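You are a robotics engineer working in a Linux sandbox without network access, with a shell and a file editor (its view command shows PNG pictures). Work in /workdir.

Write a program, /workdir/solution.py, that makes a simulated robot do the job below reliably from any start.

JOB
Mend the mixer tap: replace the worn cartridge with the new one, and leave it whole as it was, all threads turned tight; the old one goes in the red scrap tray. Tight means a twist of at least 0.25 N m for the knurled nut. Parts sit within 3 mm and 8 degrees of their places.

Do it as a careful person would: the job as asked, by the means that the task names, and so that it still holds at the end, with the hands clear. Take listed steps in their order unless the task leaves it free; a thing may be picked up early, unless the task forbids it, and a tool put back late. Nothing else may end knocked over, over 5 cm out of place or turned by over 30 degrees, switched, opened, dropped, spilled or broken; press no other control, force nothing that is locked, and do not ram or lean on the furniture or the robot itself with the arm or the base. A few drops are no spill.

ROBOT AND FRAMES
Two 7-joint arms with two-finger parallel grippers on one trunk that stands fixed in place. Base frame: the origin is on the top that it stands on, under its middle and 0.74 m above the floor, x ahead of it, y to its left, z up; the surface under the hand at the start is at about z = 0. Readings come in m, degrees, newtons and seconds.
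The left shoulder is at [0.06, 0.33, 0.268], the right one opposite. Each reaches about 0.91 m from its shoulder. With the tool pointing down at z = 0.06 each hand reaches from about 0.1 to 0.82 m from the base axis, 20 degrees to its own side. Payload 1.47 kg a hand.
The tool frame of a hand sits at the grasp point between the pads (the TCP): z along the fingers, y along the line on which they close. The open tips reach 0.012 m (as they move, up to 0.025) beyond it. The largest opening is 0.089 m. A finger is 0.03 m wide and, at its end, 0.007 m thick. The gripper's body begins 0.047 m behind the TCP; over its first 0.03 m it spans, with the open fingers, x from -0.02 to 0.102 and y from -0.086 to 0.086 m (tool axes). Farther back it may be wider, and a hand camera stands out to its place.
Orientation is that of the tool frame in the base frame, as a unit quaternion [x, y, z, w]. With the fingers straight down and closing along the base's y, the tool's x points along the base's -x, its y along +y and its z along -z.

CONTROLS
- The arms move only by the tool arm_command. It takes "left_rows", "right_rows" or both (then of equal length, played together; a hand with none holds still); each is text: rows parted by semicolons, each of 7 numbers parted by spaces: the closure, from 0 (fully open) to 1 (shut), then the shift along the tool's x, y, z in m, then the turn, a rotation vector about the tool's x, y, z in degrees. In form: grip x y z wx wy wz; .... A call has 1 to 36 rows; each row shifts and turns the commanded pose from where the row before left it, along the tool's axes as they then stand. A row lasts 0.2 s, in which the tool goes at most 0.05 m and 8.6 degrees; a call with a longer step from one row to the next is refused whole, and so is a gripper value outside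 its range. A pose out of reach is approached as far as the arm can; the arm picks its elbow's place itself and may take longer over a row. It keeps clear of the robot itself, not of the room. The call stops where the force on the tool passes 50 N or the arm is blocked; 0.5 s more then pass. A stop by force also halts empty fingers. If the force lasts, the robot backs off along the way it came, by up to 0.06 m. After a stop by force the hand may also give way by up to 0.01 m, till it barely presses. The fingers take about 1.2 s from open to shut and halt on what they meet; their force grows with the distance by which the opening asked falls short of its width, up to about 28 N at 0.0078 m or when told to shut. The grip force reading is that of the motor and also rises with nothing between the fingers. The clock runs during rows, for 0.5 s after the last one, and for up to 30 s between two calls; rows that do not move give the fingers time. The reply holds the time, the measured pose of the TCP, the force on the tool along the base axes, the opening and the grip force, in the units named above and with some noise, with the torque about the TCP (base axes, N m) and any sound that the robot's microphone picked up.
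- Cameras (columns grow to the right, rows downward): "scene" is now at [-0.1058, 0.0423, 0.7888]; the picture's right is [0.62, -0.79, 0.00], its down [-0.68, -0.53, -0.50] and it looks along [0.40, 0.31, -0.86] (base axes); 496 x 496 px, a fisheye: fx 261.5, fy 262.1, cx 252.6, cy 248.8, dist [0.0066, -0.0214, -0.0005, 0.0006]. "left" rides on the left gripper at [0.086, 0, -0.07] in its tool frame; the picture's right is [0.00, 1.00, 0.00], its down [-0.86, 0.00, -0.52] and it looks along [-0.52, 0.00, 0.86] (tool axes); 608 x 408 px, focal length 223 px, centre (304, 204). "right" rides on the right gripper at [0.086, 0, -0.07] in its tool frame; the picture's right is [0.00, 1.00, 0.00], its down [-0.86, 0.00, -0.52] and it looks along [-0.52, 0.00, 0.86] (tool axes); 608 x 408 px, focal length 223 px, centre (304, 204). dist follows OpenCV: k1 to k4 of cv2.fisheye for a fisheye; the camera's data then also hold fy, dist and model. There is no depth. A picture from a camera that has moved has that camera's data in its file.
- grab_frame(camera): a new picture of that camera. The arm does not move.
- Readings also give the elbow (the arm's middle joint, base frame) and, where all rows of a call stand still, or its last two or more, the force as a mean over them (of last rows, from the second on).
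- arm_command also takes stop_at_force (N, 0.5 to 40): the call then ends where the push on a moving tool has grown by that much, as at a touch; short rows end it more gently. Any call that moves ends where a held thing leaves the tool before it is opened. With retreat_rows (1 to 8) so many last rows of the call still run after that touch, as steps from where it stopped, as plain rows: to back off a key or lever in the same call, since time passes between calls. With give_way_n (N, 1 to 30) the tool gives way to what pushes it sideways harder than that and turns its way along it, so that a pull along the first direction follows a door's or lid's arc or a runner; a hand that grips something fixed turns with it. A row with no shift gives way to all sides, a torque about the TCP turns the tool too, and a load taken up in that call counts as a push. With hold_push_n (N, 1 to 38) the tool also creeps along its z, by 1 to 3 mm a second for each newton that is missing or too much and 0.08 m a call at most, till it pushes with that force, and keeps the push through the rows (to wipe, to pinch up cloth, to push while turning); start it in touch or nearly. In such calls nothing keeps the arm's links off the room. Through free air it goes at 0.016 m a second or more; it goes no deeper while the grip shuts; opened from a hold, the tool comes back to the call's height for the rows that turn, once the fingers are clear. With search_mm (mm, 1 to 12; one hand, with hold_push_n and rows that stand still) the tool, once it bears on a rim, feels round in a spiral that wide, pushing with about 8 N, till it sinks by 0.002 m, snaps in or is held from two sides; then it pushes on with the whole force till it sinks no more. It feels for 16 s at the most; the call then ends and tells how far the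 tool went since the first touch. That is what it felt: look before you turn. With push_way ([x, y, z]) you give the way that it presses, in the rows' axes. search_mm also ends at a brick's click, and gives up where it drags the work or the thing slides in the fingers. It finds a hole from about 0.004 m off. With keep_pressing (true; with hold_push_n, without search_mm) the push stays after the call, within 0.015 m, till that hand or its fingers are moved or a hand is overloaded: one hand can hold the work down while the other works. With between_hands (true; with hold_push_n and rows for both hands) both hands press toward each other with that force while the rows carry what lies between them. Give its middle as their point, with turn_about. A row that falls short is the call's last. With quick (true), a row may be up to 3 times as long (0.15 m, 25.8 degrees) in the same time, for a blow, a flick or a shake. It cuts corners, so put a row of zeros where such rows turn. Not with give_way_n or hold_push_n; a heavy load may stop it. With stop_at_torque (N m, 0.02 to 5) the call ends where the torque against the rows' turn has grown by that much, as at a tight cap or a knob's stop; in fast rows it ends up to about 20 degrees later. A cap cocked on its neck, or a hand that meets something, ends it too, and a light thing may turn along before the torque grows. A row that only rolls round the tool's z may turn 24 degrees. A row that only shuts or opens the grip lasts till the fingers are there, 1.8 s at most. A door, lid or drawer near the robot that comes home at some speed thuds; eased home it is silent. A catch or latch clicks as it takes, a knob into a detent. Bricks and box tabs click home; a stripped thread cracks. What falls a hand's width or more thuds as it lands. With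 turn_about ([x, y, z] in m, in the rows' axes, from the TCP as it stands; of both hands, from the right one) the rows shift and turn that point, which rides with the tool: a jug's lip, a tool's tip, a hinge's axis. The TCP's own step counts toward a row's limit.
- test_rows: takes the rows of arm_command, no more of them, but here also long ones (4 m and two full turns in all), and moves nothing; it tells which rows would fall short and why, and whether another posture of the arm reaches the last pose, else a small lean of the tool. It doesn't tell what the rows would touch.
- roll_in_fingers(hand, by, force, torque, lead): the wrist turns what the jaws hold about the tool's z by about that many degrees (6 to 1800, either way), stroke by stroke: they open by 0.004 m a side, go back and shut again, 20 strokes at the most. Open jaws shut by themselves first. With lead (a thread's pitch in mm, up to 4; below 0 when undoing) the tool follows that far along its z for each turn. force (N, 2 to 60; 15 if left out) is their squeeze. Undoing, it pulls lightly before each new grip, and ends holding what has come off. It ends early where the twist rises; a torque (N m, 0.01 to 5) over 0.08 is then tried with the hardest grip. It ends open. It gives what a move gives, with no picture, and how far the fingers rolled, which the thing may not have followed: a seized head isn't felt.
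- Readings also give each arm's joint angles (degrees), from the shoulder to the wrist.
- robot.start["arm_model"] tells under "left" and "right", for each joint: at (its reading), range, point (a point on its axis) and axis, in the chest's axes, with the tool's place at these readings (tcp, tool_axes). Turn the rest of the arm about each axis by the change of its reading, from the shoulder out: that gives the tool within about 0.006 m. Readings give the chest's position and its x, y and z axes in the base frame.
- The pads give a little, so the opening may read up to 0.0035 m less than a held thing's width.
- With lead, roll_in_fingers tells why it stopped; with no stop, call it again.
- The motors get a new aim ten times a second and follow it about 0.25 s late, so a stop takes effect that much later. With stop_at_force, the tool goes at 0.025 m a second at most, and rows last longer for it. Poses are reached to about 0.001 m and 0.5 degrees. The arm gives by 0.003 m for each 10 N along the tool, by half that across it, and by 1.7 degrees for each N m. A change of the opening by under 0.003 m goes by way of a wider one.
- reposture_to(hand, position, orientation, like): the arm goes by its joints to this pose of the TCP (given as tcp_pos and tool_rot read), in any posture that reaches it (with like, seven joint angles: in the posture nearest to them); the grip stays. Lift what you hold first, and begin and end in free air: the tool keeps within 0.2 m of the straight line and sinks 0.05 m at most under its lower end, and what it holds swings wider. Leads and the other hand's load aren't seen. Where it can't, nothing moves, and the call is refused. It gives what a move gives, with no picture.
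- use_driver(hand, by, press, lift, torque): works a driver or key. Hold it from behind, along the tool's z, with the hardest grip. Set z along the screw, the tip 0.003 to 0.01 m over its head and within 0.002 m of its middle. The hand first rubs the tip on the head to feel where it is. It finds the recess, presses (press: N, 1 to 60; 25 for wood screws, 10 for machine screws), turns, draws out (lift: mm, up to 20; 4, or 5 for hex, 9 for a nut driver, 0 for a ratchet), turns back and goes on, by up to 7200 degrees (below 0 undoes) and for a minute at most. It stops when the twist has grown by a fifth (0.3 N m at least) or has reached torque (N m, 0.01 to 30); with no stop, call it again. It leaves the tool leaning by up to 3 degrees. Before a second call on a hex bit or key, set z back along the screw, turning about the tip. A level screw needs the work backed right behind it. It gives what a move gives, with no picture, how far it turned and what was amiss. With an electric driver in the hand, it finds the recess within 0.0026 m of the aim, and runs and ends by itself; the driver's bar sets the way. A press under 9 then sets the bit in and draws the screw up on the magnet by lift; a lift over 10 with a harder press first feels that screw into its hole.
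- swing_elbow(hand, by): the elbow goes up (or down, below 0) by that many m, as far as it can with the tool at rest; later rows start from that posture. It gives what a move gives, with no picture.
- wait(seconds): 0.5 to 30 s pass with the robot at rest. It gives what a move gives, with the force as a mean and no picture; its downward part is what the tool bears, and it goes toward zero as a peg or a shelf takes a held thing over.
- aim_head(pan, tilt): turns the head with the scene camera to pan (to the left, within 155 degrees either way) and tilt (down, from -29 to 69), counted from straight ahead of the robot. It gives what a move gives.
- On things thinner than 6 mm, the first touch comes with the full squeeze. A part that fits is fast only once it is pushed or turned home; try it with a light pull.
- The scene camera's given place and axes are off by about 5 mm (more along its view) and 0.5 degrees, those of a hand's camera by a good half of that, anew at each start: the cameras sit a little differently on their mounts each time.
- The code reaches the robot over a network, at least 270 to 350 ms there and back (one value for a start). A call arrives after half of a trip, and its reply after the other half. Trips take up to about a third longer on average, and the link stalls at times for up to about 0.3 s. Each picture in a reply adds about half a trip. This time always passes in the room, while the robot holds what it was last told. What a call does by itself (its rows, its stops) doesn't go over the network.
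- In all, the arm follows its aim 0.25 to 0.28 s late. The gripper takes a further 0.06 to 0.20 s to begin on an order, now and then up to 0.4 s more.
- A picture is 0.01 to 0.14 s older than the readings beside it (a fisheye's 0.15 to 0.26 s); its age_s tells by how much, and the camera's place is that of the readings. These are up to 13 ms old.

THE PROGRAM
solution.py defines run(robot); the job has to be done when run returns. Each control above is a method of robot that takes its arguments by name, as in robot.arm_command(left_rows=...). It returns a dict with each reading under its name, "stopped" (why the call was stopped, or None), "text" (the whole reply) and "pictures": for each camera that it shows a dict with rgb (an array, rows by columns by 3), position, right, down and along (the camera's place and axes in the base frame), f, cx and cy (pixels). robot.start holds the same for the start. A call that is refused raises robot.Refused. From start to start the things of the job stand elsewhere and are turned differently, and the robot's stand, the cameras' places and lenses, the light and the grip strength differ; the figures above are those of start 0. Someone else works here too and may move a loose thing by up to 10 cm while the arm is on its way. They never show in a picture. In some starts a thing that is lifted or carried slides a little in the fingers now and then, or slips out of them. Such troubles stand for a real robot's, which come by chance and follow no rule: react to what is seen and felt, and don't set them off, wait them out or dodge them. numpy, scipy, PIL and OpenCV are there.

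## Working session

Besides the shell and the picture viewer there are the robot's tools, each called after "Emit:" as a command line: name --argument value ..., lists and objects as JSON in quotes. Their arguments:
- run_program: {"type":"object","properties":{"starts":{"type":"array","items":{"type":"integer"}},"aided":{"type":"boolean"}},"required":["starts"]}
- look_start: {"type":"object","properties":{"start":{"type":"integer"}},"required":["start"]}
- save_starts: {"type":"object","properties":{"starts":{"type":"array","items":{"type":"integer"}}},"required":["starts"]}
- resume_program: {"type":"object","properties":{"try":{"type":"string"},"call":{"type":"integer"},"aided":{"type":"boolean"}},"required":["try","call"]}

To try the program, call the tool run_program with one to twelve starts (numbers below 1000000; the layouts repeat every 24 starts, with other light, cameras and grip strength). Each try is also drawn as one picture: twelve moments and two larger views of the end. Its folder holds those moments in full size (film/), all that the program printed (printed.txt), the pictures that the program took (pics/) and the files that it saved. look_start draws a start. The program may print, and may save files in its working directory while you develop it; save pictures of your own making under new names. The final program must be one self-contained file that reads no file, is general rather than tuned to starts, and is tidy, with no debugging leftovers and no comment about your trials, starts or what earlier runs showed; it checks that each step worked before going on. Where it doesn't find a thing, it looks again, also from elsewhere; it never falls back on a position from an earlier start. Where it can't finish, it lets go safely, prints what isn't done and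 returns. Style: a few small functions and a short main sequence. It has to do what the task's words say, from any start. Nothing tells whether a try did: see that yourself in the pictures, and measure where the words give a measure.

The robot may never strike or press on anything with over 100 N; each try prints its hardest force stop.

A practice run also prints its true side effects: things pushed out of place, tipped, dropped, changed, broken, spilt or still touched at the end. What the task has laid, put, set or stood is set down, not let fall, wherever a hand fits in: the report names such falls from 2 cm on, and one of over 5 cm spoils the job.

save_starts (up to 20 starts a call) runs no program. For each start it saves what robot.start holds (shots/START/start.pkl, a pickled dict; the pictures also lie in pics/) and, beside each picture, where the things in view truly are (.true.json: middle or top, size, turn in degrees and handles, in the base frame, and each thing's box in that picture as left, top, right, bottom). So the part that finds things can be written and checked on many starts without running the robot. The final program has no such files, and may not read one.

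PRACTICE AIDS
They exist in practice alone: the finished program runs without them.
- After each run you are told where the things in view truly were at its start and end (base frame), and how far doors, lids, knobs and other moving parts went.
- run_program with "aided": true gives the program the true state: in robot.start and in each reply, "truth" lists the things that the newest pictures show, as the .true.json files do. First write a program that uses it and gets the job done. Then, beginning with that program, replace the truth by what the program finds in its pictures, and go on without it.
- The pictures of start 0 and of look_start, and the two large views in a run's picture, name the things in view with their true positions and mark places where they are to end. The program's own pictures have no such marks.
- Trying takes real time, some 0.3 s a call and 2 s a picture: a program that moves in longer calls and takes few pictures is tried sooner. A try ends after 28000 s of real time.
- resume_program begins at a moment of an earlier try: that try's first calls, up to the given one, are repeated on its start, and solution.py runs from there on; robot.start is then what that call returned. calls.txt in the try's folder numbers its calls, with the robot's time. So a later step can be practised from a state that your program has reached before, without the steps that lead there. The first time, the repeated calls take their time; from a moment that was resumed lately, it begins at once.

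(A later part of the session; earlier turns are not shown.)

```bash
cd /workdir; cat src/e_job.py; cat dev/hook.py dev/exp3.py lg.sh
```

```text
# ---------------------------------------------------------------- handling

def on_tap(place):
    return place.p[2] > 0.05


def best_grip(part, place):
    """The height of the pinch, the turns of the hand from the part, and the pitch, that suit the way the part lies."""
    if place.upright:
        return part.grip - PADS, range(0, 360, 180 if part is HANDLE else 15), 0
    if place.axis[2] < -0.5:
        return (0.017, (90, 270), PRONE) if part is HANDLE else (0.012, range(0, 360, 15), PRONE)
    if part is HANDLE:
        return 0.025, (0, 180), 0
    return place.shape.pieces[0][1][:, 2].mean(), (0, -15, 15, 180, 165, 195), 0 if part is WORN else PRONE


def grasps(cell, arm, part, place):
    """The (drawback, position, axes) of the ways to take the part."""
    height, turns, best_pitch = best_grip(part, place)
    pinch = place.p + height * UP
    for turn, pitch in product(turns, [0] if on_tap(place) else [0, PRONE]):
        r = arm.aim(pinch + PADS * UP, place.yaw + turn, pitch)
        p = pinch - PADS * r[:, 2]
        tips = p + np.array([*product((-0.015, 0.015), (-0.035, 0.035), [TIPS])]) @ r.T
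        drawback = 0.2 * ((pitch != best_pitch) + abs(r[2, 1]) + abs(place.axis @ r[:, 1]))
        if part in (NEW, HANDLE) and place.upright:
            drawback += strain(cell.fitter.turn(cell.tap.p, cell.tap.yaw + turn))
        if part is not WORN and place.axis @ r[:, 0] < -0.7:
            drawback += 0.3
        yield drawback, p + max(0, place.p[2] + 0.001 - tips[:, 2].min()) * UP, r


def approach(cell, arm, part):
    """Bring the open fingers over the part, look at it once more, and give the pose in which to take it."""
    for _ in range(3):
        place = cell.places[part]
        p, r = cell.hover(arm, grasps(cell, arm, part, place), part)
        if on_tap(place):
            return p, r
        view = cell.look(arm.side)
        same, other = view.refine(view.match(place, 25)), best(view.fit(shape, place.p, 0.015) for shape in part.shapes)
        if max(same.score, other.score) < 0.6 * SURE:
            break
        cell.places[part] = same if same.score > 0.9 * other.score else other
        if cell.places[part] is same:
            turned = spin(UP, same.yaw - place.yaw)
            return same.p + turned @ (p - place.p), turned @ r
    raise Failed(f"the {part.name} is not where it was")


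def hold_on(arm, part, place, exact):
    """Check the grip, and tell how the part sits in it and how the hand has to tilt to set it down."""
    x, y, z = arm.rot.T @ place.axis
    ready = exact and place.upright and z < -0.999 and abs(arm.read("width") - part.width) < 0.003
    if not ready and (on_tap(place) or abs(arm.read("width") - part.width) > 0.018):
        raise Failed(f"the fingers did not get the {part.name}")
    if place.upright or part is WORN or x < -0.7:
        tilt = (0 if ready else round(np.degrees(np.arcsin(arm.rot[2, 0]))), 0)
    else:
        tilt = (0, -BANKED * np.sign(y)) if abs(y) > 0.7 else (RAISED, 0)
    return Hold(part, place.yaw - arm.heading, tilt, part.grip - PADS if place.upright else 0.022, ready)


def pick(cell, arm, part):
    """Take the part from where it was last found, and lift it clear."""
    arm.fingers(part.width + 0.035)
    p, r = approach(cell, arm, part)
    place = cell.places[part]
    arm.settle(p - STANDOFF * r[:, 2], r)
    short = arm.feel(p, 5) * np.linalg.norm(arm.pos - p)
    if short > 0.025:
        raise Failed(f"the fingers met something beside the {part.name}")
    arm.settle(p if short < 0.003 else arm.pos + 0.002 * UP, r)
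    arm.fingers(0)
    arm.hold = hold_on(arm, part, place, short < 0.003)
    cell.tried.clear()
    if part is NUT and on_tap(place):
        unscrew(cell, arm)
    del cell.places[part]
    lift = max(0.03, on_tap(place) * (part.entry + 0.008 - place.p[2]))
    arm.move(arm.pos + lift * UP - 0.1 * at(r[:, 2], 0), arm.rot, 0.01)


def release(cell, arm, p):
    """Let go of the part, which stands at p, and draw back."""
    hold, arm.hold = arm.hold, None
    if hold:
        cell.places[hold.part] = Place(p, arm.heading + hold.yaw, hold.part.shapes[0])
    arm.fingers(arm.read("width") + 0.016)
    if arm.rot[2, 2] > -0.99:
        arm.play([[0, 0, -0.01, 0, 0, 0]] * 4)
    arm.rise(HOVER)


def set_down(cell, arm, spots):
    """Stand the held part on the handiest of the spots."""
    hold, options = arm.hold, []
    for (rank, spot), turn in product(enumerate(spots), range(-135, 136, 15)):
        pinch = spot + hold.drop * UP
        r = arm.aim(pinch + PADS * UP, arm.outward(spot) + turn, *hold.tilt)
        options.append((0.02 * rank + 0.2 * abs(r[2, 1]), pinch - PADS * r[:, 2], r))
    p, r = cell.hover(arm, options, hold.part)
    if not arm.feel(p - 0.02 * UP, 3) or arm.pos[2] > p[2] + 0.025:
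        raise Failed(f"the {hold.part.name} does not come to stand")
    cell.tried.clear()
    release(cell, arm, at(p + PADS * r[:, 2], 0))


def lay_aside(cell, arm, next_arm):
    """Stand the held part where the table is free, near the tap, off the edge and in reach of the arm that will take it."""
    room, size = cell.room(), max(apart(corners, 0).max() for _, corners in arm.hold.part.shapes[0].pieces)
    merit = (2 + 6 * np.minimum(room[0], size + 0.045) + 1.5 * np.minimum(room[0], 0.13) + 4 * np.minimum(room[4], 0.12)
             + 1.5 * np.minimum(room[-1], 0.22) + 2 * np.minimum(cell.inset, 0.25)
             - apart(GRID, cell.tap.p) - 8 * cell.awkward(GRID, arm, next_arm))
    set_down(cell, arm, peaks(merit, 0.08, 8))


def make_room(cell, place):
    """Lay a part that crowds this place elsewhere."""
    for other in HANDLE, DOME, NUT, NEW:
        if not on_tap(cell.places[other]) and 0 < apart(cell.places[other].p, place.p) < 0.08:
            with suppress(Failed):
                arm = cell.arm_for(cell.find(other).p, cell.fitter)
                pick(cell, arm, other)
                lay_aside(cell, arm, cell.fitter)
            free_hands(cell)


def take(cell, part, wanted):
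    """Get the part upright into the wanted hand, by way of the table where that hand cannot take it so."""
    for _ in range(6):
        place = cell.places[part] if on_tap(cell.places[part]) else cell.find(part)
        if cell.tried and not on_tap(place):
            make_room(cell, place)
        arm = cell.arm_for(place.p, wanted)
        pick(cell, arm, part)
        if arm is wanted and (arm.hold.ready or part is WORN):
            return
        lay_aside(cell, arm, wanted)
    raise Failed(f"the {part.name} cannot be taken upright")


def regrip(cell, arm, turn):
    """Take the nut afresh, with the wrist at that turn and the fingertips clear of the tap's shoulder."""
    p, hold = at(cell.tap.p, NUT.seat + NUT.grip + 0.003), arm.hold
    arm.hold = None
    arm.fingers(NUT.width + 0.012)
    arm.roll(arm.turn(p, arm.heading) - turn)
    arm.settle(p, arm.aim(p, arm.outward(p) + turn))
    arm.fingers(0)
    arm.hold = hold


def unscrew(cell, arm):
    """Turn the nut till it follows a light pull."""
    for _ in range(12):
        z = arm.pos[2]
        arm.nudge(forward=-0.003)
        if arm.pos[2] > z + 0.002:
            return
        regrip(cell, arm, -STROKE / 2)
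        arm.roll(-STROKE, 20, 2 * PITCH)
    raise Failed("the nut does not come off")


def screw_on(cell, arm):
    """Run the nut down till it bears, then tighten it in small steps."""
    for _ in range(12):
        regrip(cell, arm, STROKE / 2)
        if arm.roll(STROKE, 8, 2 * PITCH, stop_at_torque=0.12):
            twists = [0]
            while len(twists) < 12 and twists[-1] < 1.6 * TIGHT:
                arm.nudge(roll=1.2)
                twists.append(arm.read("ft_torque")[2])
            if max(twists) > 1.25 * TIGHT:
                return
    raise Failed("the nut does not get tight")


def insert(cell, arm):
    """Lower the held part onto the tap, feeling round, and turning it to and fro if it is keyed."""
    part, keyed = arm.hold.part, arm.hold.part in (NEW, HANDLE)
    goal = at(cell.tap.p, part.seat + part.grip + (3 * PITCH if part is NUT else 0))
    r = arm.aim(goal, cell.tap.yaw - arm.hold.yaw if keyed else arm.outward(goal))
    above = at(goal, part.entry + part.grip + 0.012)
    cell.travel(arm, above, r)
    arm.settle(above, r)

    def sunk():
        arm.feel(at(arm.pos, goal[2] - 0.003), 5)
        return arm.pos[2] < goal[2] + 0.0015

    for sway in 0, 0, 8, 20, 35:
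        if sunk():
            return
        arm.nudge(hold_push_n=8, search_mm=4)
        for angle in (sway, -2 * sway, sway) if keyed and sway else ():
            if sunk():
                return
            arm.roll(angle, 2, hold_push_n=5, stop_at_torque=0.15)
    if not engaged(cell, arm):
        raise Failed(f"the {part.name} does not go on")


def engaged(cell, arm):
    """Whether the held part is so far down on the tap that it will stay there."""
    part = arm.hold.part
    return apart(arm.pos, cell.tap.p) < 0.01 and arm.pos[2] - part.grip < part.seat + 0.011


def press_home(cell, part):
    """Press on the part with the fingertips; note and give how far over its seat it sits, if it is on the tap."""
    arm, place = cell.fitter, cell.places[part]
    home = at(cell.tap.p, part.seat + part.top + TIPS)
    r = arm.aim(home, min(place.yaw - 90, place.yaw + 90, key=lambda heading: abs(arm.turn(home, heading))))
    above = home + (part.entry - part.seat + 0.008) * UP
    arm.fingers(part.gap)
    cell.travel(arm, above, r)
    arm.settle(above, r)
    arm.feel(home - 0.007 * UP, 10)
    proud = arm.pos[2] - home[2]
    arm.rise(HOVER)
    cocked = min(0.01, proud / 2) if part in (NUT, DOME) else 0
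    cell.places[part] = replace(place, p=at(home, part.seat + proud - cocked) if proud > -0.003 else at(place.p, 0))
    return proud


# ---------------------------------------------------------------- the job

def inspect(cell, part):
    cell.survey()
    cell.measure_tap()
    cell.find(part)


def remove(cell, part):
    if on_tap(cell.places[part]):
        take(cell, part, cell.fitter)
        lay_aside(cell, cell.fitter, cell.fitter)
    cell.find(part)


def scrap(cell, part):
    arm = cell.arm_for(cell.find(TRAY).p, cell.fitter)
    take(cell, part, arm)
    set_down(cell, arm, [cell.find(TRAY, arm).p + 0.004 * UP])
    tray = cell.find(TRAY)
    if (np.abs((cell.find(part).p - tray.p) @ spin(UP, tray.yaw))[:2] > (0.055, 0.04)).any():
        raise Failed(f"the {part.name} is not in the tray")


def fit(cell, part):
    arm = cell.fitter
    take(cell, part, arm)
    insert(cell, arm)
    if part is NUT:
        screw_on(cell, arm)
    release(cell, arm, at(cell.tap.p, part.seat))
    if abs(press_home(cell, part)) > 0.002:
        raise Failed(f"the {part.name} does not sit on its seat")


def free_hands(cell):
    """Leave what a hand holds on the tap or the table, and draw the hands back."""
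    for arm in cell.arms:
        if arm.hold and not engaged(cell, arm):
            arm.move(at(arm.pos, max(HOVER, arm.pos[2])), arm.rot, 0.015)
            lay_aside(cell, arm, arm)
        elif arm.pos[2] < HOVER - 0.005:
            release(cell, arm, at(arm.pos, arm.pos[2] - arm.hold.part.grip) if arm.hold else None)


def attempt(cell, step, part):
    """Do a step, beginning again from where things then are if it goes wrong; tell whether it got done."""
    for again in range(8):
        try:
            free_hands(cell)
            if again and part in cell.places and not cell.places[part].score:
                press_home(cell, part)
            step(cell, part)
            return True
        except (Failed, Slipped) as failure:
            print(f"{step.__name__} {part.name}: {failure}")
            if isinstance(failure, Slipped):
                cell.places[failure.part] = failure.place
    return False


def withdraw(cell, _):
    for arm in cell.arms:
        arm.park()


def run(robot):
    cell = Cell(robot)
    steps = [(inspect, NEW), (remove, HANDLE), (remove, DOME), (remove, NUT), (scrap, WORN),
             (fit, NEW), (fit, NUT), (fit, DOME), (fit, HANDLE)]
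    while steps and attempt(cell, *steps[0]):
        steps.pop(0)
    attempt(cell, withdraw, TRAY)
    print("Not done: " + ", ".join(f"{step.__name__} {part.name}" for step, part in steps) if steps else "The tap is mended.")


# ======== development logging only
import builtins, os, pickle, sys, time, traceback
np.set_printoptions(suppress=True, linewidth=220, precision=4)
SUMMARY, SEEN, LAST, NLOOK, CLOCK = [], {}, {}, [0], [0]
TNAME = {'handle': 'tap handle', 'scrap tray': 'scrap'}
def log(*a):
    with open('log.txt', 'a') as f: builtins.print('%6.1f' % CLOCK[0], *a, file=f)
def print(*a):
    log('PRINT', *a); SUMMARY.append('%d:' % CLOCK[0] + ' '.join(map(str, a))[:110])
    if sum('nowhere' in s for s in SUMMARY) >= 2 or len(SUMMARY) > 9: raise KeyboardInterrupt
def true_place(part):
    t = SEEN.get(TNAME.get(part.name, part.name))
    if part is TAP: return TRUE_TAP[0], None
    if not t: return None, None
    if part is TRAY: return Place(at(t['top'], 0), t['yaw']), t
    return Place(at(np.array(t['centre']) - (0.0315 * unit(t['yaw']) if part is HANDLE else 0), t['foot_top_z'][0]), t['yaw']), t
TRUE_TAP = [None]
def versus(part, place):
    q, t = true_place(part)
    if q is None: return 'score %.2f at %s (no truth)' % (place.score, place.p)
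    fresh = t is None or t in LAST.get('truth', [])
    return 'score %.2f shape %s at %s err %s yaw %.1f%s%s' % (place.score, part.shapes.index(place.shape) if place.shape in part.shapes else None, place.p,
        np.round((place.p - q.p)[:2] * 1e3, 1), wrap(place.yaw - q.yaw), ' tilt %s' % t['tilt'] if t and t.get('tilt') else '', '' if fresh else ' STALE')
class Proxy:
    def __init__(s, robot): s.robot = robot; s.start = robot.start; s.Refused = robot.Refused
    def __getattr__(s, name):
        def f(**k):
            try: r = getattr(s.robot, name)(**k)
            except s.robot.Refused as e: log('REFUSED', name, e, str(k)[:200]); SUMMARY.append('%d REFUSED' % CLOCK[0]); raise
            CLOCK[0] = r.get('t', CLOCK[0])
            if name == 'grab_frame':
                LAST.clear(); LAST.update(r)
                for t in r.get('truth', []): SEEN[t['name']] = t
            elif name == 'test_rows':
                if any('fall short' in x for x in r): log('  test_rows short', [str(v)[:150] for x, v in r.items() if 'fall short' in x])
            elif name != 'aim_head':
                side = k.get('hand') or ('left' if 'left_rows' in k else 'right'); g = lambda n: r.get(side + '_' + n)
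                heard = [l for l in r['text'].split('\n') if l.startswith(('heard', 'the ' + side))]
                R = Rotation.from_quat(g('tool_rot')).as_matrix()
                log('  ', sys._getframe(2).f_back.f_code.co_name if name == 'arm_command' else name, side[0], g('tcp_pos'), 'h %.1f lean %.1f' % (bearing(R[:, 1]) + 90, np.degrees(np.arccos(min(1, -R[2, 2])))),
                    'F', g('mean force') or g('contact_force'), 'T', g('ft_torque'), 'w', g('width'), 'J', np.int32(g('joint angles')), *heard, (r['stopped'] or '')[:75])
                if 'crack' in r['text']: SUMMARY.append('CRACK')
                if 'leant' in r['text']: SUMMARY.append('%d LEANT' % CLOCK[0])
            return r
        return f
_look = Cell.look
def look(self, camera, tag=None):
    view = _look(self, camera); NLOOK[0] += 1; tag = tag or sys._getframe(1).f_code.co_name
    arm = [a for a in self.arms if a.side == camera] or self.arms
    os.makedirs('data', exist_ok=True)
    pickle.dump(dict(P=view.picture, truth=LAST.get('truth', []), seen=dict(SEEN), tag=tag, side=arm[0].side, pos=arm[0].pos, rot=arm[0].rot, width=arm[0].read('width'),
                     mount=self.mounts[camera], part=CURRENT[0] and CURRENT[0].name), open('data/%03d_%s.pkl' % (NLOOK[0], tag), 'wb'))
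    log('LOOK', NLOOK[0], tag)
    for part, place in self.places.items():
        q, t = true_place(part)
        if part is not TAP and t in LAST.get('truth', []) and not t.get('tilt', 0) > 20 and apart(q.p, place.p) > 0.02: log('MOVED', part.name, place.p, q.p)
    return view
Cell.look = look
CURRENT = [None]
def traced(owner, name, after=None, before=None):
    f = getattr(owner, name) if owner else globals()[name]
    def g(*a, **k):
        if before: before(*a, **k)
        r = f(*a, **k)
        if after: after(r, *a, **k)
        return r
    g.__name__ = name
    setattr(owner, name, g) if owner else globals().__setitem__(name, g)
def setcur(c, part, *a): CURRENT[0] = part
DEPTH = [0]
def b_search(*a): DEPTH[0] = 1
def a_search(r, v, shapes, *a):
    DEPTH[0] = 0; part = [p for p in (TAP, TRAY, HANDLE, DOME, NUT, NEW, WORN) if p.shapes is shapes][0]; log('SEARCH', part.name, versus(part, r))
def a_fit(r, v, shape, *a):
    if not DEPTH[0]: log('FIT', versus(CURRENT[0], r) if shape in CURRENT[0].shapes and shape.ground != 'wood' else 'other %.2f' % r.score)
traced(View, 'search', a_search, b_search); traced(View, 'fit', a_fit)
traced(Cell, 'find', None, setcur)
def a_tap(r, c):
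    log('TAP', versus(TAP, c.tap), 'fitter', c.fitter.side, 'mount', np.round(c.mounts[c.fitter.side] * 1e3, 1))
    if TRUE_TAP[0]: SUMMARY.append('tap err %s %.1f' % (np.round((c.tap.p - TRUE_TAP[0].p)[:2] * 1e3, 1), wrap(c.tap.yaw - TRUE_TAP[0].yaw)))
traced(Cell, 'measure_tap', a_tap)
def b_survey_search(c):
    pass
def in_hand(c, arm, *a):
    if 'truth' not in c.robot.start: return
    CURRENT[0] = arm.hold.part; bare = c.bare.copy(); look(c, arm.side, 'held'); c.bare = bare
    q, t = true_place(arm.hold.part)
    if t: log('HELD', arm.hold.part.name, 'in tool', np.round(arm.rot.T @ (q.p - arm.pos) * 1e3, 1), 'centre', np.round(arm.rot.T @ (t['centre'] - arm.pos) * 1e3, 1), 'yaw err %.1f' % wrap(arm.heading + arm.hold.yaw - q.yaw), 'tilt', t['tilt'], 'tilt', arm.hold.tilt)
traced(None, 'set_down', None, in_hand); traced(None, 'insert', None, in_hand)
traced(None, 'pick', None, lambda c, arm, part: (setcur(c, part), log('PICK', part.name, arm.side)))
def a_press(r, c, part):
    log('PRESS', part.name, 'proud %.1f' % (r * 1e3))
    if 'truth' in c.robot.start: look(c, c.fitter.side, 'pressed'); log('TRUE', true_place(part)[1])
traced(None, 'press_home', a_press)
def a_step(r, c, step, part):
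    log('STEP', step.__name__, part.name, r)
    room = c.room(); cv2.imwrite('room.png', np.uint8(np.clip(np.dstack([room[0], room[5], room[-1]]) * 2500 + 40 * c.table[..., None], 0, 255)))
traced(None, 'attempt', a_step)
_run = run
def run(robot):
    for t in robot.start.get('truth', []): SEEN[t['name']] = t
    class Lazy:
        def __getitem__(s, k): return Place(at(SEEN['trim dome']['centre'], 0), SEEN['tap handle']['yaw']) if s.v is None and 'trim dome' in SEEN and 'tap handle' in SEEN else s.v
        v = None
    global TRUE_TAP
    TRUE_TAP = Lazy()
    traced(Cell, 'measure_tap', lambda r, c: setattr(TRUE_TAP, 'v', TRUE_TAP[0]))
    t0 = time.process_time()
    try: _run(Proxy(robot))
    except KeyboardInterrupt: SUMMARY.append('ABORT')
    except Exception: log(traceback.format_exc()); SUMMARY.append(traceback.format_exc()[-400:])
    builtins.print(SUMMARY, 'cpu %d t %d' % (time.process_time() - t0, CLOCK[0]))

# ======== experiment: the real job, with parts let fall at random moments of the carrying
RNG, PLAN = [None], {}
_pick, _call = pick, Arm.call
def pick(cell, arm, part):
    PLAN.clear(); PLAN['armed'] = RNG[0].random() < RATE and COUNT[0] < MOST; PLAN['at'] = RNG[0].uniform(0.004, 0.5) if not NEAR else RNG[0].uniform(0.004, 0.09 if on_tap(cell.places[part]) else 0.05); PLAN['tap'] = cell.tap.p
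    return _pick(cell, arm, part)
def call(self, control, **k):
    key = self.side + '_rows'
    if self.hold and PLAN.get('armed') and control in ('arm_command', 'reposture_to') and 'hold_push_n' not in k and (not NEAR or apart(self.pos, PLAN['tap']) < 0.01):
        if control == 'arm_command':
            rows = k[key].split(';'); steps = np.cumsum([np.linalg.norm(np.array(r.split(), float)[1:4]) for r in rows])
            far = steps[-1] * (steps[-1] > 0.02)
        else: far = 0.5 * np.linalg.norm(self.pos - k['position'])
        if PLAN['at'] < far:
            if control == 'arm_command': _call(self, control, **{**k, key: ';'.join(rows[:int(np.searchsorted(steps, PLAN['at'])) + 1])})
            else:
                self.robot.arm_command(**self.text(self.rows(self.pos + (np.array(k['position']) - self.pos) * PLAN['at'] / far, self.rot, 0.035)))
            if NEAR:
                PLAN['armed'] = False; self.nudge()
                if self.pos[2] - self.hold.part.grip > self.hold.part.entry + 0.004: self.play([[*RNG[0].uniform(-0.003, 0.003, 2), -0.004, *RNG[0].uniform(-5, 5, 3)]] * 3)
            PLAN['armed'] = False; COUNT[0] += 1; g = 1 - (self.read('width') + 0.008) / OPENING
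            self.robot.arm_command(**{key: '%f 0 0 0 0 0 0; %f 0 0 0 0 0 0; %f 0 0 0 0 0 0' % (g, g, g)})
            return _call(self, 'arm_command', **{key: '1 0 0 0 0 0 0'})
        PLAN['at'] -= far
    return _call(self, control, **k)
Arm.call = call
RATE, MOST, COUNT, NEAR = 0.6, 6, [0], True
def print(*a):
    log('PRINT', *a); s = ' '.join(map(str, a))
    SUMMARY.append('%d:' % CLOCK[0] + (s.split(':')[0].replace('cartridge', '') + '!' if 'slipped' in s else s.split(': ')[-1][:60]))
    if sum('nowhere' in s for s in SUMMARY) >= 2 or len(SUMMARY) > 16: raise KeyboardInterrupt
_run0 = _run
def _run(robot):
    RNG[0] = np.random.default_rng(int(robot.start['pictures']['scene']['rgb'].sum())); _run0(robot)
#!/bin/bash
# lg.sh run start t0 t1 [width]
awk -v a=$3 -v b=$4 '$1>=a && $1<=b' /workdir/runs/$1_start$2/log.txt | grep -vE "LOOK|FIT other|MOVED" | sed -e 's/ T \[[^]]*\]//' -e 's/  */ /g' -e 's/the force on the tool changed by as much as/touch/' -e 's/, /,/g' | cut -c1-${5:-190}
```

```bash
cd /workdir; ls runs | tail -30; for s in 20 16; do echo == $s; grep -E "SEARCH|STEP|PRINT|reposture" runs/031_start$s/log.txt | grep -n "" | grep -B1 -E "scrap" | cut -c1-200 | head -70; done
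```

```text
028_start4
028_start5
029_start1
029_start10
029_start11
029_start12
029_start14
029_start17
029_start2
029_start20
029_start4
029_start8
030_start10
030_start14
030_start17
030_start20
030_start21
030_start23
030_start3
030_start5
030_start6
030_start7
031_start10
031_start13
031_start16
031_start20
031_start21
031_start23
031_start5
031_start9
== 20
7:  23.2 SEARCH tap score 0.28 shape 0 at [0.1905 0.0285 0.    ] err [ 5.5 -1.5] yaw 0.5
8:  23.2 SEARCH scrap tray score 0.11 shape 0 at [ 0.0139 -0.5359  0.    ] err [-41.1  -5.9] yaw -166.2
9:  23.2 SEARCH scrap tray score 0.21 shape 0 at [ 0.05   -0.5288  0.    ] err [-5.   1.2] yaw -179.3
10:  23.2 SEARCH scrap tray score 0.13 shape 0 at [ 0.0308 -0.5218  0.    ] err [-24.2   8.2] yaw -155.8
--
90: 642.8    reposture_to r [0.3753, -0.478, 0.2299] h -81.4 lean 0.3 F [-0.3, 0.1, 0.8] T [0.01, -0.02, -0.02] w 0.0889 J [-24 -23   0 139   0  64  56] 
91: 642.8 SEARCH scrap tray score 0.27 shape 0 at [ 0.062  -0.5281  0.    ] err [7.  1.9] yaw -179.8
92: 645.8    reposture_to r [0.4125, -0.4295, 0.2305] h -74.3 lean 0.4 F [-0.2, 0.0, -0.1] T [-0.05, 0.02, 0.0] w 0.0889 J [-16 -20   0 136   0  63  58] 
93: 645.8 SEARCH scrap tray score 0.15 shape 0 at [ 0.0635 -0.5206  0.    ] err [8.5 9.4] yaw 178.8
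94: 651.0    reposture_to r [0.4479, -0.4784, 0.2301] h -84.0 lean 0.3 F [-0.3, 0.4, 0.6] T [0.04, 0.01, 0.02] w 0.0889 J [-19 -10  -1 127   0  62  63] 
95: 651.0 SEARCH scrap tray score 0.07 shape 0 at [ 0.0638 -0.5294  0.    ] err [8.8 0.6] yaw 179.8
96: 656.2    reposture_to r [0.4239, -0.3696, 0.2302] h -68.1 lean 0.2 F [-0.2, 0.0, -0.4] T [-0.01, -0.01, 0.0] w 0.0889 J [ -6 -19   0 136   0  63  61] 
97: 656.2 SEARCH scrap tray score 0.07 shape 0 at [ 0.0658 -0.4731  0.    ] err [10.8 56.9] yaw -177.4
--
101: 672.3    reposture_to l [0.226, 0.0313, 0.2297] h -61.0 lean 0.1 F [0.0, 0.8, -0.3] T [0.0, -0.01, -0.01] w 0.0883 J [ 61 -24   0 140   0  64   0] 
102: 672.3 SEARCH scrap tray score 0.05 shape 0 at [0.1887 0.0349 0.    ] err [133.7 564.9] yaw -176.0
103: 678.6    reposture_to l [0.3527, 0.1516, 0.2299] h 55.2 lean 0.3 F [0.3, 0.5, 0.0] T [-0.03, 0.01, -0.01] w 0.0883 J [ 30 -24   0 140   0  64  86] 
104: 678.6 SEARCH scrap tray score 0.01 shape 0 at [0.5683 0.0497 0.    ] err [513.3 579.7] yaw 92.1
105: 685.4    reposture_to l [0.6105, 0.4043, 0.35] h 21.2 lean 0.3 F [-0.4, 0.6, 0.7] T [-0.02, 0.05, -0.02] w 0.0883 J [-6 16 -1 76  0 87 13] 
106: 687.7 SEARCH scrap tray score 0.03 shape 0 at [0.6221 0.2212 0.    ] err [567.1 751.2] yaw -102.4
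--
110: 704.5    reposture_to r [0.472, -0.418, 0.2295] h -72.2 lean 0.1 F [0.9, -0.2, -0.4] T [-0.02, -0.01, 0.0] w 0.0889 J [ -7  -9  -4 126   0  62  60] 
111: 704.5 SEARCH scrap tray score 0.05 shape 0 at [ 0.0673 -0.4767  0.    ] err [12.3 53.3] yaw -179.3
--
115: 722.8    reposture_to l [0.1723, 0.5175, 0.2299] h 90.1 lean 0.0 F [0.0, -0.5, -0.6] T [-0.02, 0.0, 0.0] w 0.0883 J [-58 -54   0 157   0  76  31] 
116: 722.8 SEARCH scrap tray score 0.01 shape 0 at [0.124 0.458 0.   ] err [ 69. 988.] yaw -132.4
--
120: 741.2    reposture_to r [0.2199, -0.0637, 0.35] h 143.6 lean 0.1 F [-0.2, 0.7, 0.4] T [-0.02, -0.02, 0.01] w 0.0889 J [ 58 -32   0 126   0  86 -84] 
121: 743.5 SEARCH scrap tray score 0.00 shape 0 at [-0.0594 -0.3794  0.    ] err [-114.4  150.6] yaw 164.8
122: 752.6    reposture_to r [0.5082, -0.4787, 0.3497] h -82.8 lean 0.0 F [-0.1, 0.3, 0.7] T [0.03, -0.02, 0.0] w 0.0889 J [-11  -1  -6  98   0  83  64] 
123: 754.9 SEARCH scrap tray score 0.03 shape 0 at [ 0.1067 -0.4743  0.    ] err [51.7 55.7] yaw 175.6
124: 763.6    reposture_to r [0.2616, -0.0157, 0.35] h 127.1 lean 0.1 F [-0.2, -0.1, -1.0] T [0.01, 0.03, -0.01] w 0.0889 J [ 56 -20   0 117   0  83 -69] 
125: 765.9 SEARCH scrap tray score 0.01 shape 0 at [-0.0243 -0.2563  0.    ] err [-79.3 273.7] yaw 157.3
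--
129: 782.6    reposture_to l [0.2501, -0.1299, 0.2297] h 204.4 lean 0.0 F [0.5, -0.2, -0.3] T [-0.03, -0.02, 0.01] w 0.0883 J [ 60   5   7 110   0  64 -87] 
130: 782.6 SEARCH scrap tray score 0.00 shape 0 at [ 0.4008 -0.401   0.    ] err [345.8 129. ] yaw 133.8
131: 787.9    reposture_to l [0.1895, -0.1233, 0.2292] h -68.2 lean 0.1 F [0.2, 1.1, -0.6] T [-0.02, 0.0, 0.0] w 0.0883 J [ 63   0  10 116   0  63   6] 
132: 787.9 SEARCH scrap tray score 0.01 shape 0 at [ 0.1074 -0.1038  0.    ] err [ 52.4 426.2] yaw -151.2
133: 793.0    reposture_to l [0.2801, -0.2138, 0.2299] h -67.8 lean 0.4 F [0.7, 0.2, 0.0] T [-0.02, 0.0, 0.0] w 0.0883 J [66 23  1 86  0 71  0] 
134: 793.0 SEARCH scrap tray score 0.01 shape 0 at [ 0.2676 -0.1652  0.    ] err [212.6 364.8] yaw -177.4
--
138: 809.5    reposture_to r [0.5679, -0.4786, 0.2296] h -62.5 lean 0.3 F [0.1, 0.2, 0.2] T [0.01, 0.01, 0.0] w 0.0889 J [-15  11  -1 102   0  66  45] 
139: 809.5 SEARCH scrap tray score 0.02 shape 0 at [ 0.4232 -0.575   0.    ] err [368.2 -45. ] yaw 94.5
140: 813.5    reposture_to r [0.5438, -0.3997, 0.2296] h -8.0 lean 0.2 F [-0.3, 0.4, -0.6] T [-0.04, 0.02, 0.04] w 0.0889 J [-13   3   4 112   0  63   0] 
141: 813.5 SEARCH scrap tray score 0.01 shape 0 at [ 0.4874 -0.3829  0.    ] err [432.4 147.1] yaw 169.5
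142: 817.3    reposture_to r [0.4415, -0.292, 0.2301] h -21.8 lean 0.1 F [-0.4, 0.3, 0.2] T [0.0, 0.01, -0.02] w 0.0889 J [  5 -16   0 133   0  62  27] 
143: 817.3 SEARCH scrap tray score 0.02 shape 0 at [ 0.4613 -0.24    0.    ] err [406.3 290. ] yaw 164.8
--
147: 833.4    reposture_to l [0.2859, 0.0434, 0.2302] h 25.0 lean 0.4 F [-0.4, -0.7, -0.5] T [-0.02, -0.01, 0.02] w 0.0883 J [ 48 -20   2 136   0  63  75] 
148: 833.4 SEARCH scrap tray score 0.02 shape 0 at [ 0.3201 -0.0587  0.    ] err [265.1 471.3] yaw -104.8
--
152: 850.8    reposture_to r [0.6218, -0.4485, 0.2294] h 25.0 lean 0.2 F [0.0, -0.7, 0.6] T [0.01, 0.0, -0.01] w 0.0889 J [-11  20   0  90   0  69 -37] 
153: 850.8 SEARCH scrap tray score 0.02 shape 0 at [ 0.7082 -0.5455  0.    ] err [653.2 -15.5] yaw -174.6
154: 855.9    reposture_to r [0.6222, -0.304, 0.23] h -60.9 lean 0.2 F [-0.2, 0.2, -0.2] T [0.01, -0.02, -0.01] w 0.0889 J [ 4 17 -2 93  0 68 63] 
155: 855.9 SEARCH scrap tray score 0.02 shape 0 at [ 0.6987 -0.3006  0.    ] err [643.7 229.4] yaw -175.5
156: 855.9 PRINT scrap worn cartridge: the scrap tray is nowhere to be seen
--
164: 894.7    reposture_to r [0.4838, -0.3586, 0.23] h -68.8 lean 0.3 F [-0.7, -0.7, 0.6] T [-0.02, 0.01, 0.02] w 0.0889 J [ -2  -8   0 126   0  62  65] 
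165: 894.7 SEARCH scrap tray score 0.02 shape 0 at [ 0.0921 -0.4466  0.    ] err [37.1 83.4] yaw 85.1
166: 898.9    reposture_to r [0.532, -0.3216, 0.2295] h -68.1 lean 0.0 F [0.1, 0.2, -0.1] T [-0.01, -0.03, -0.01] w 0.0889 J [  0   0   1 116   0  63  69] 
167: 898.9 SEARCH scrap tray score 0.00 shape 0 at [ 0.1079 -0.5324  0.    ] err [52.9 -2.4] yaw 121.2
168: 902.3    reposture_to r [0.5863, -0.3524, 0.23] h -72.2 lean 0.0 F [-0.3, 0.8, 0.1] T [-0.02, 0.02, 0.01] w 0.0889 J [ -2  10   0 103   0  65  69] 
169: 902.3 SEARCH scrap tray score 0.00 shape None at [0. 0. 0.] err [-55. 530.] yaw 94.0
--
173: 919.5    reposture_to l [0.2137, 0.0918, 0.2301] h -13.9 lean 0.0 F [-0.5, -0.4, -0.3] T [0.01, 0.01, -0.03] w 0.0886 J [ 54 -38   2 149   1  68  42] 
174: 919.5 SEARCH scrap tray score 0.06 shape 0 at [0.1885 0.0383 0.    ] err [133.5 568.3] yaw -176.9
175: 925.9    reposture_to l [0.3103, 0.1035, 0.2295] h 247.2 lean 0.2 F [0.1, -0.2, -0.3] T [0.02, 0.0, 0.03] w 0.0886 J [ 42 -25   0 141   0  64 -71] 
176: 925.9 SEARCH scrap tray score 0.00 shape 0 at [ 0.5473 -0.0461  0.    ] err [492.3 483.9] yaw 87.9
177: 933.2    reposture_to l [0.5503, 0.4157, 0.3496] h 33.9 lean 0.3 F [-0.5, 0.2, 0.2] T [0.01, -0.01, -0.01] w 0.0886 J [-4  4 -5 92  0 84 23] 
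178: 936.3 SEARCH scrap tray score 0.02 shape 0 at [0.6821 0.2305 0.    ] err [627.1 760.5] yaw 94.0
== 16
7:  24.1 SEARCH tap score 0.29 shape 0 at [ 0.1707 -0.183   0.    ] err [ 5.7 -3. ] yaw 0.9
8:  24.1 SEARCH scrap tray score 0.55 shape 0 at [0.2959 0.3797 0.    ] err [ 0.9 -0.3] yaw 1.7
9:  24.1 SEARCH scrap tray score 0.53 shape 0 at [0.2901 0.3773 0.    ] err [-4.9 -2.7] yaw 0.7
10:  24.1 SEARCH scrap tray score 0.52 shape 0 at [0.3009 0.3835 0.    ] err [5.9 3.5] yaw 1.7
--
64: 542.5    reposture_to l [0.3461, 0.0439, 0.2296] h 8.6 lean 0.3 F [0.6, -0.7, 0.5] T [-0.02, 0.01, -0.02] w 0.0889 J [ 40 -12   4 129   0  62  52] 
65: 542.5 SEARCH scrap tray score 0.17 shape 0 at [0.2903 0.369  0.    ] err [ -4.7 -11. ] yaw -0.2
66: 549.3    reposture_to l [0.2913, -0.0041, 0.2298] h 0.3 lean 0.3 F [0.1, 0.6, -0.1] T [0.02, -0.02, -0.02] w 0.0889 J [ 55 -11   0 129   0  62  56] 
67: 549.3 SEARCH scrap tray score 0.07 shape 0 at [0.2905 0.3605 0.    ] err [ -4.5 -19.5] yaw 4.0
68: 555.3    reposture_to l [0.3467, -0.0342, 0.2302] h 7.5 lean 0.1 F [1.0, -0.3, 1.1] T [0.02, 0.02, 0.03] w 0.0889 J [ 53  -1  -1 117   0  63  59] 
69: 555.3 SEARCH scrap tray score 0.03 shape 0 at [0.2863 0.3558 0.    ] err [ -8.7 -24.2] yaw 11.0
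70: 562.3    reposture_to l [0.2445, -0.0399, 0.2297] h -7.6 lean 0.1 F [-0.1, 0.2, -0.3] T [0.0, 0.02, -0.03] w 0.0889 J [ 58 -10   5 128   1  62  55] 
71: 562.3 SEARCH scrap tray score 0.04 shape 0 at [0.2886 0.3924 0.    ] err [-6.4 12.4] yaw 7.3
--
75: 580.5    reposture_to r [0.232, -0.5258, 0.2297] h -48.6 lean 0.3 F [-0.1, 0.6, 0.3] T [-0.01, -0.02, 0.0] w 0.0884 J [-47 -43  -1 153   0  70   0] 
76: 580.5 SEARCH scrap tray score 0.01 shape 0 at [ 0.2217 -0.5069  0.    ] err [ -73.3 -886.9] yaw 34.5
--
80: 596.3    reposture_to l [0.2976, -0.07, 0.2296] h -0.6 lean 0.1 F [-0.4, -0.7, 0.0] T [-0.02, 0.01, 0.02] w 0.0889 J [ 53   0   5 117   0  63  58] 
81: 596.3 SEARCH scrap tray score 0.02 shape 0 at [0.287  0.3543 0.    ] err [ -8.  -25.7] yaw 19.9
--
85: 613.6    reposture_to r [0.208, -0.6163, 0.2304] h 24.7 lean 0.2 F [0.7, -1.1, -0.9] T [-0.01, -0.01, 0.01] w 0.0884 J [-63 -29   0 144   0  65 -87] 
86: 613.6 SEARCH scrap tray score 0.02 shape 0 at [ 0.2894 -0.734   0.    ] err [   -5.6 -1114. ] yaw -86.0
87: 619.9    reposture_to r [0.1959, -0.1538, 0.23] h 52.2 lean 0.2 F [0.8, 0.2, 0.2] T [-0.03, 0.0, 0.0] w 0.0884 J [ 51 -53   1 157   0  76   0] 
88: 619.9 SEARCH scrap tray score 0.05 shape 0 at [ 0.1666 -0.1853  0.    ] err [-128.4 -565.3] yaw 4.0
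89: 624.1    reposture_to r [0.2084, -0.0938, 0.2302] h 79.4 lean 0.1 F [-0.2, -1.1, -0.3] T [-0.01, -0.05, 0.0] w 0.0884 J [ 59 -39  -1 150  -1  68 -20] 
90: 624.1 SEARCH scrap tray score 0.01 shape 0 at [-0.1594 -0.0462  0.    ] err [-454.4 -426.2] yaw -79.4
91: 631.1    reposture_to r [-0.0384, -0.5258, 0.2303] h 219.7 lean 0.3 F [0.3, 0.5, -0.7] T [0.0, 0.05, -0.03] w 0.0884 J [-114  -54   -2  158   -1   76   25] 
92: 631.1 SEARCH scrap tray score 0.02 shape 0 at [-0.2039 -0.3027  0.    ] err [-498.9 -682.7] yaw -87.4
--
96: 648.1    reposture_to l [0.2616, -0.1244, 0.2305] h 8.9 lean 0.3 F [0.4, -0.7, 0.2] T [0.0, 0.0, 0.01] w 0.0889 J [ 58   5   8 110   0  64  75] 
97: 648.1 SEARCH scrap tray score 0.00 shape 0 at [0.1577 0.3202 0.    ] err [-137.3  -59.8] yaw 12.4
98: 652.0    reposture_to l [0.3468, -0.1053, 0.2297] h -8.3 lean 0.1 F [-0.3, 0.0, 0.7] T [0.0, 0.04, 0.0] w 0.0889 J [ 57   9   0 104   0  65  48] 
99: 652.0 SEARCH scrap tray score 0.07 shape 0 at [0.2879 0.3514 0.    ] err [ -7.1 -28.6] yaw 0.2
--
103: 669.9    reposture_to r [0.3455, 0.1942, 0.3499] h 61.5 lean 0.2 F [0.4, 0.5, 0.4] T [-0.01, 0.0, 0.01] w 0.0884 J [61 27  0 60  0 92  0] 
104: 672.5 SEARCH scrap tray score 0.05 shape 0 at [0.2815 0.3651 0.    ] err [-13.5 -14.9] yaw -93.5
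105: 679.2    reposture_to r [0.244, 0.1155, 0.2299] h 44.8 lean 0.1 F [0.1, -0.1, 1.0] T [-0.03, -0.04, -0.01] w 0.0884 J [ 64   2   2 113   0  63  22] 
106: 679.2 SEARCH scrap tray score 0.01 shape 0 at [0.2132 0.1278 0.    ] err [ -81.8 -252.2] yaw -72.9
--
110: 699.0    reposture_to l [-0.1759, 0.3201, 0.3499] h 135.2 lean 0.1 F [-0.9, -0.4, 0.3] T [0.05, 0.04, 0.02] w 0.0889 J [171 -47   3 134   2  92 -50] 
111: 701.7 SEARCH scrap tray score 0.02 shape 0 at [-0.0716  0.4248  0.    ] err [-366.6   44.8] yaw -85.5
--
115: 718.9    reposture_to r [0.2254, 0.0559, 0.3496] h 63.4 lean 0.2 F [0.5, 0.4, 0.3] T [0.0, -0.01, 0.03] w 0.0884 J [ 64 -11   2 108   0  82   3] 
116: 721.5 SEARCH scrap tray score 0.01 shape 0 at [-0.0622  0.1449  0.    ] err [-357.2 -235.1] yaw -9.6
117: 726.0    reposture_to r [0.2864, 0.0555, 0.2299] h 120.5 lean 0.3 F [-0.8, 0.0, 0.1] T [-0.01, 0.0, -0.02] w 0.0884 J [ 61  -4  -2 121   0  63 -61] 
118: 726.0 SEARCH scrap tray score 0.02 shape 0 at [ 0.1229 -0.0336  0.    ] err [-172.1 -413.6] yaw -0.7
119: 731.7    reposture_to r [0.3462, -0.166, 0.2302] h -27.8 lean 0.3 F [-0.2, 0.1, -0.7] T [-0.01, 0.0, -0.01] w 0.0884 J [ 29 -27   0 142   0  65  57] 
120: 731.7 SEARCH scrap tray score 0.02 shape 0 at [ 0.4274 -0.0883  0.    ] err [ 132.4 -468.3] yaw 3.5
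--
124: 749.9    reposture_to l [0.2862, -0.1845, 0.2301] h 226.3 lean 0.1 F [-0.4, 0.0, -0.4] T [-0.02, 0.01, 0.01] w 0.0889 J [ 63  17   2  94   0  68 -66] 
125: 749.9 SEARCH scrap tray score 0.00 shape None at [0. 0. 0.] err [-295. -380.] yaw -86.0
--
129: 766.1    reposture_to r [0.3469, -0.2438, 0.2293] h 90.0 lean 0.3 F [0.0, -0.8, 0.7] T [-0.01, -0.02, -0.01] w 0.0884 J [ 16 -34   0 147   0  66 -73] 
130: 766.1 SEARCH scrap tray score 0.03 shape 0 at [ 0.3598 -0.2906  0.    ] err [  64.8 -670.6] yaw -86.0
131: 770.2    reposture_to r [0.2624, -0.2444, 0.2294] h 76.4 lean 0.0 F [-0.3, 0.9, 0.1] T [-0.02, 0.01, 0.01] w 0.0884 J [ 22 -54   0 157   0  76 -53] 
132: 770.2 SEARCH scrap tray score 0.02 shape 0 at [-0.0262 -0.1967  0.    ] err [-321.2 -576.7] yaw -0.7
133: 770.2 PRINT scrap worn cartridge: the scrap tray is nowhere to be seen
--
138: 802.5    reposture_to l [0.3461, 0.1036, 0.2297] h 10.6 lean 0.3 F [0.5, -0.2, -0.9] T [0.0, -0.03, -0.01] w 0.0889 J [ 35 -20   2 136   1  63  48] 
139: 802.5 SEARCH scrap tray score 0.33 shape 0 at [0.2917 0.3864 0.    ] err [-3.3  6.4] yaw -0.2
140: 809.5    reposture_to l [0.3392, -0.3045, 0.3503] h 3.1 lean 15.9 F [-0.4, 1.1, -0.3] T [0.02, -0.04, -0.01] w 0.0889 J [65 35  1 52 -1 76 70] 
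141: 812.0 SEARCH scrap tray score 0.00 shape None at [0. 0. 0.] err [-295. -380.] yaw -86.0
142: 819.5    reposture_to l [0.3822, 0.2408, 0.35] h 33.9 lean 0.2 F [0.2, -1.1, 0.0] T [0.0, 0.01, 0.01] w 0.0889 J [ 14 -27   0 123   0  84  49] 
143: 822.0 SEARCH scrap tray score 0.36 shape 0 at [0.2899 0.3836 0.    ] err [-5.1  3.6] yaw 0.7
--
147: 843.1    reposture_to r [0.1647, -0.1808, 0.2296] h 75.0 lean 0.1 F [0.1, 0.3, 0.1] T [0.02, 0.0, 0.0] w 0.0588 J [ 54 -64   0 161   0  83 -20] 
148: 858.2 PRINT scrap worn cartridge: the worn cartridge slipped from the fingers
--
153: 889.3    reposture_to l [0.2922, 0.3438, 0.2296] h 3.6 lean 0.2 F [1.1, -0.1, 0.2] T [-0.04, 0.0, -0.01] w 0.0889 J [ -3 -50   0 156   0  74   0] 
154: 889.3 SEARCH scrap tray score 0.41 shape 0 at [0.2944 0.3822 0.    ] err [-0.6  2.2] yaw 0.2
```

```bash
cd /workdir; grep -E "STEP|PRINT|PRESS|PICK" runs/031_start10/log.txt | cut -c1-150; echo; grep -E "STEP|PRINT|PRESS|PICK" runs/031_start21/log.txt | cut -c1-150
```

```text
  85.3 STEP inspect new cartridge True
  85.3 PICK handle left
 112.7 PRINT remove handle: the handle slipped from the fingers
 125.0 PRESS handle proud -7.8
 135.8 STEP remove handle True
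 135.8 PICK trim dome left
 158.1 PRINT remove trim dome: the left hand did not get through: out of reach
 159.7 PRINT remove trim dome: the trim dome slipped from the fingers
 173.9 PRESS trim dome proud 0.0
 173.9 PICK trim dome left
 218.2 STEP remove trim dome True
 218.2 PICK knurled nut left
 320.2 PRINT remove knurled nut: the knurled nut slipped from the fingers
 335.9 PRESS knurled nut proud 16.2
 335.9 PICK knurled nut left
 382.0 STEP remove knurled nut True
 450.9 PICK worn cartridge left
 502.3 STEP scrap worn cartridge True
 514.6 PICK new cartridge left
 594.4 PRESS new cartridge proud 0.4
 594.4 STEP fit new cartridge True
 600.1 PICK knurled nut left
 637.5 PRINT fit knurled nut: the knurled nut slipped from the fingers
 651.2 PRESS knurled nut proud 17.6
 651.2 PICK knurled nut left
 690.2 PRINT fit knurled nut: the left hand did not get through: stopped in row 1 (left hand): the held thing left the tool; the commanded pose is now
 737.9 PRINT fit knurled nut: the left hand cannot get down there
 788.8 PRINT fit knurled nut: the left hand cannot get down there
 847.2 PRINT fit knurled nut: the left hand cannot get down there
 896.5 PRINT fit knurled nut: the left hand cannot get down there
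 950.2 PRINT fit knurled nut: the left hand cannot get down there
1011.1 PRINT fit knurled nut: the left hand cannot get down there
1011.1 STEP fit knurled nut False
1069.8 PRINT withdraw scrap tray: the left hand cannot get down there
1121.6 PRINT withdraw scrap tray: the left hand cannot get down there
1180.4 PRINT withdraw scrap tray: the left hand cannot get down there
1237.9 PRINT withdraw scrap tray: the left hand cannot get down there

  68.7 STEP inspect new cartridge True
  68.7 PICK handle right
  93.9 PRINT remove handle: the handle slipped from the fingers
 109.6 PRESS handle proud -6.6
 120.7 STEP remove handle True
 120.7 PICK trim dome right
 147.0 PRINT remove trim dome: the trim dome slipped from the fingers
 162.2 PRESS trim dome proud 12.8
 162.2 PICK trim dome right
 200.1 STEP remove trim dome True
 200.1 PICK knurled nut right
 312.5 STEP remove knurled nut True
 324.9 PICK worn cartridge right
 356.5 PRINT scrap worn cartridge: the right hand did not get through: out of reach
 383.2 PRESS worn cartridge proud -7.1
 399.3 PICK worn cartridge right
 449.2 STEP scrap worn cartridge True
 461.5 PICK new cartridge right
 515.0 PICK new cartridge right
 542.1 PRINT fit new cartridge: the new cartridge slipped from the fingers
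 552.8 PRESS new cartridge proud -7.1
 561.8 PICK new cartridge right
 614.9 PRESS new cartridge proud 0.6
 614.9 STEP fit new cartridge True
 619.8 PICK knurled nut right
 653.9 PRINT fit knurled nut: the knurled nut slipped from the fingers
 666.8 PRESS knurled nut proud 16.3
 666.8 PICK knurled nut right
 701.4 PRINT fit knurled nut: the right hand did not get through: out of reach
 703.5 PRINT fit knurled nut: the right hand did not get through: stopped in row 7 (right hand): the held thing left the tool; the commanded pose is n
 751.0 PRINT fit knurled nut: the right hand cannot get down there
 803.1 PRINT fit knurled nut: the right hand cannot get down there
 859.8 PRINT fit knurled nut: the right hand cannot get down there
 909.6 PRINT fit knurled nut: the right hand cannot get down there
 958.9 PRINT fit knurled nut: the right hand cannot get down there
 958.9 STEP fit knurled nut False
1009.0 PRINT withdraw scrap tray: the right hand cannot get down there
1063.2 PRINT withdraw scrap tray: the right hand cannot get down there
1115.3 PRINT withdraw scrap tray: the right hand cannot get down there
1166.5 PRINT withdraw scrap tray: the right hand cannot get down there
```

```bash
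cd /workdir; grep -E "STEP|PRINT|PRESS|PICK" runs/031_start13/log.txt | cut -c1-150; echo; grep -E "STEP|PRINT|PRESS|PICK" runs/031_start23/log.txt | cut -c1-150
```

```text
  79.5 STEP inspect new cartridge True
  79.5 PICK handle left
 121.7 STEP remove handle True
 121.7 PICK trim dome left
 152.9 PRINT remove trim dome: the trim dome slipped from the fingers
 166.2 PRESS trim dome proud -6.4
 175.8 STEP remove trim dome True
 175.8 PICK knurled nut left
 288.1 STEP remove knurled nut True
 295.3 PICK worn cartridge left
 321.8 PRINT scrap worn cartridge: the left hand did not get through: out of reach
 349.9 PRESS worn cartridge proud -6.8
 362.5 PICK worn cartridge left
 420.2 STEP scrap worn cartridge True
 427.9 PICK new cartridge left
 470.1 PRINT fit new cartridge: the new cartridge slipped from the fingers
 482.8 PRESS new cartridge proud 0.1
 482.8 PICK new cartridge left
 498.5 PRINT fit new cartridge: the fingers did not get the new cartridge
 513.5 PRESS new cartridge proud -0.5
 513.5 PICK new cartridge left
 530.9 PRINT fit new cartridge: the fingers did not get the new cartridge
 549.0 PRESS new cartridge proud 0.7
 549.0 PICK new cartridge left
 562.0 PRINT fit new cartridge: the fingers did not get the new cartridge
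 578.8 PRESS new cartridge proud 0.8
 578.8 PICK new cartridge left
 595.8 PRINT fit new cartridge: the fingers did not get the new cartridge
 612.7 PRESS new cartridge proud 0.9
 612.7 PICK new cartridge left
 631.4 PRINT fit new cartridge: the fingers did not get the new cartridge
 646.4 PRESS new cartridge proud 0.7
 646.4 PICK new cartridge left
 661.6 PRINT fit new cartridge: the fingers did not get the new cartridge
 676.2 PRESS new cartridge proud 0.7
 676.2 PICK new cartridge left
 692.2 PRINT fit new cartridge: the fingers did not get the new cartridge
 692.2 STEP fit new cartridge False
 703.7 STEP withdraw scrap tray True
 703.7 PRINT Not done: fit new cartridge, fit knurled nut, fit trim dome, fit handle

 105.5 STEP inspect new cartridge True
 105.5 PICK handle right
 133.7 PRINT remove handle: the handle slipped from the fingers
 143.3 PRESS handle proud -7.7
 280.9 PRINT remove handle: the handle is nowhere to be seen
 302.7 PRESS handle proud -6.4
 421.6 STEP remove handle True
 421.6 PICK trim dome right
 464.6 STEP remove trim dome True
 464.6 PICK knurled nut right
 565.2 PRINT remove knurled nut: the knurled nut slipped from the fingers
 576.3 PRESS knurled nut proud 16.4
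 576.3 PICK knurled nut right
 623.0 STEP remove knurled nut True
 632.1 PICK worn cartridge right
 678.0 STEP scrap worn cartridge True
 686.2 PICK new cartridge right
 732.5 PICK new cartridge right
 803.9 PRESS new cartridge proud 0.1
 803.9 STEP fit new cartridge True
 813.7 PICK knurled nut right
 850.7 PRINT fit knurled nut: the knurled nut slipped from the fingers
 867.6 PRESS knurled nut proud 16.2
 867.6 PICK knurled nut right
 925.5 PRINT fit knurled nut: the knurled nut slipped from the fingers
 941.9 PRESS knurled nut proud -4.4
 949.4 PICK knurled nut right
1087.6 PICK knurled nut right
1146.4 PICK knurled nut right
1181.7 PRINT fit knurled nut: the knurled nut slipped from the fingers
1195.6 PRESS knurled nut proud 16.3
1195.6 PICK knurled nut right
1238.8 PRINT fit knurled nut: the knurled nut slipped from the fingers
1250.7 PRESS knurled nut proud 16.1
1250.7 PICK knurled nut right
1410.9 PRINT fit knurled nut: the nut does not come off
1429.2 PRESS knurled nut proud -4.4
1436.8 PICK knurled nut right
1454.1 PRINT fit knurled nut: the fingers met something beside the knurled nut
1459.7 PICK knurled nut right
1490.6 PRINT fit knurled nut: the knurled nut is not where it was
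1497.2 PICK knurled nut right
1541.1 PRINT fit knurled nut: the knurled nut is not where it was
1541.1 STEP fit knurled nut False
1558.6 STEP withdraw scrap tray True
1558.6 PRINT Not done: fit knurled nut, fit trim dome, fit handle
```

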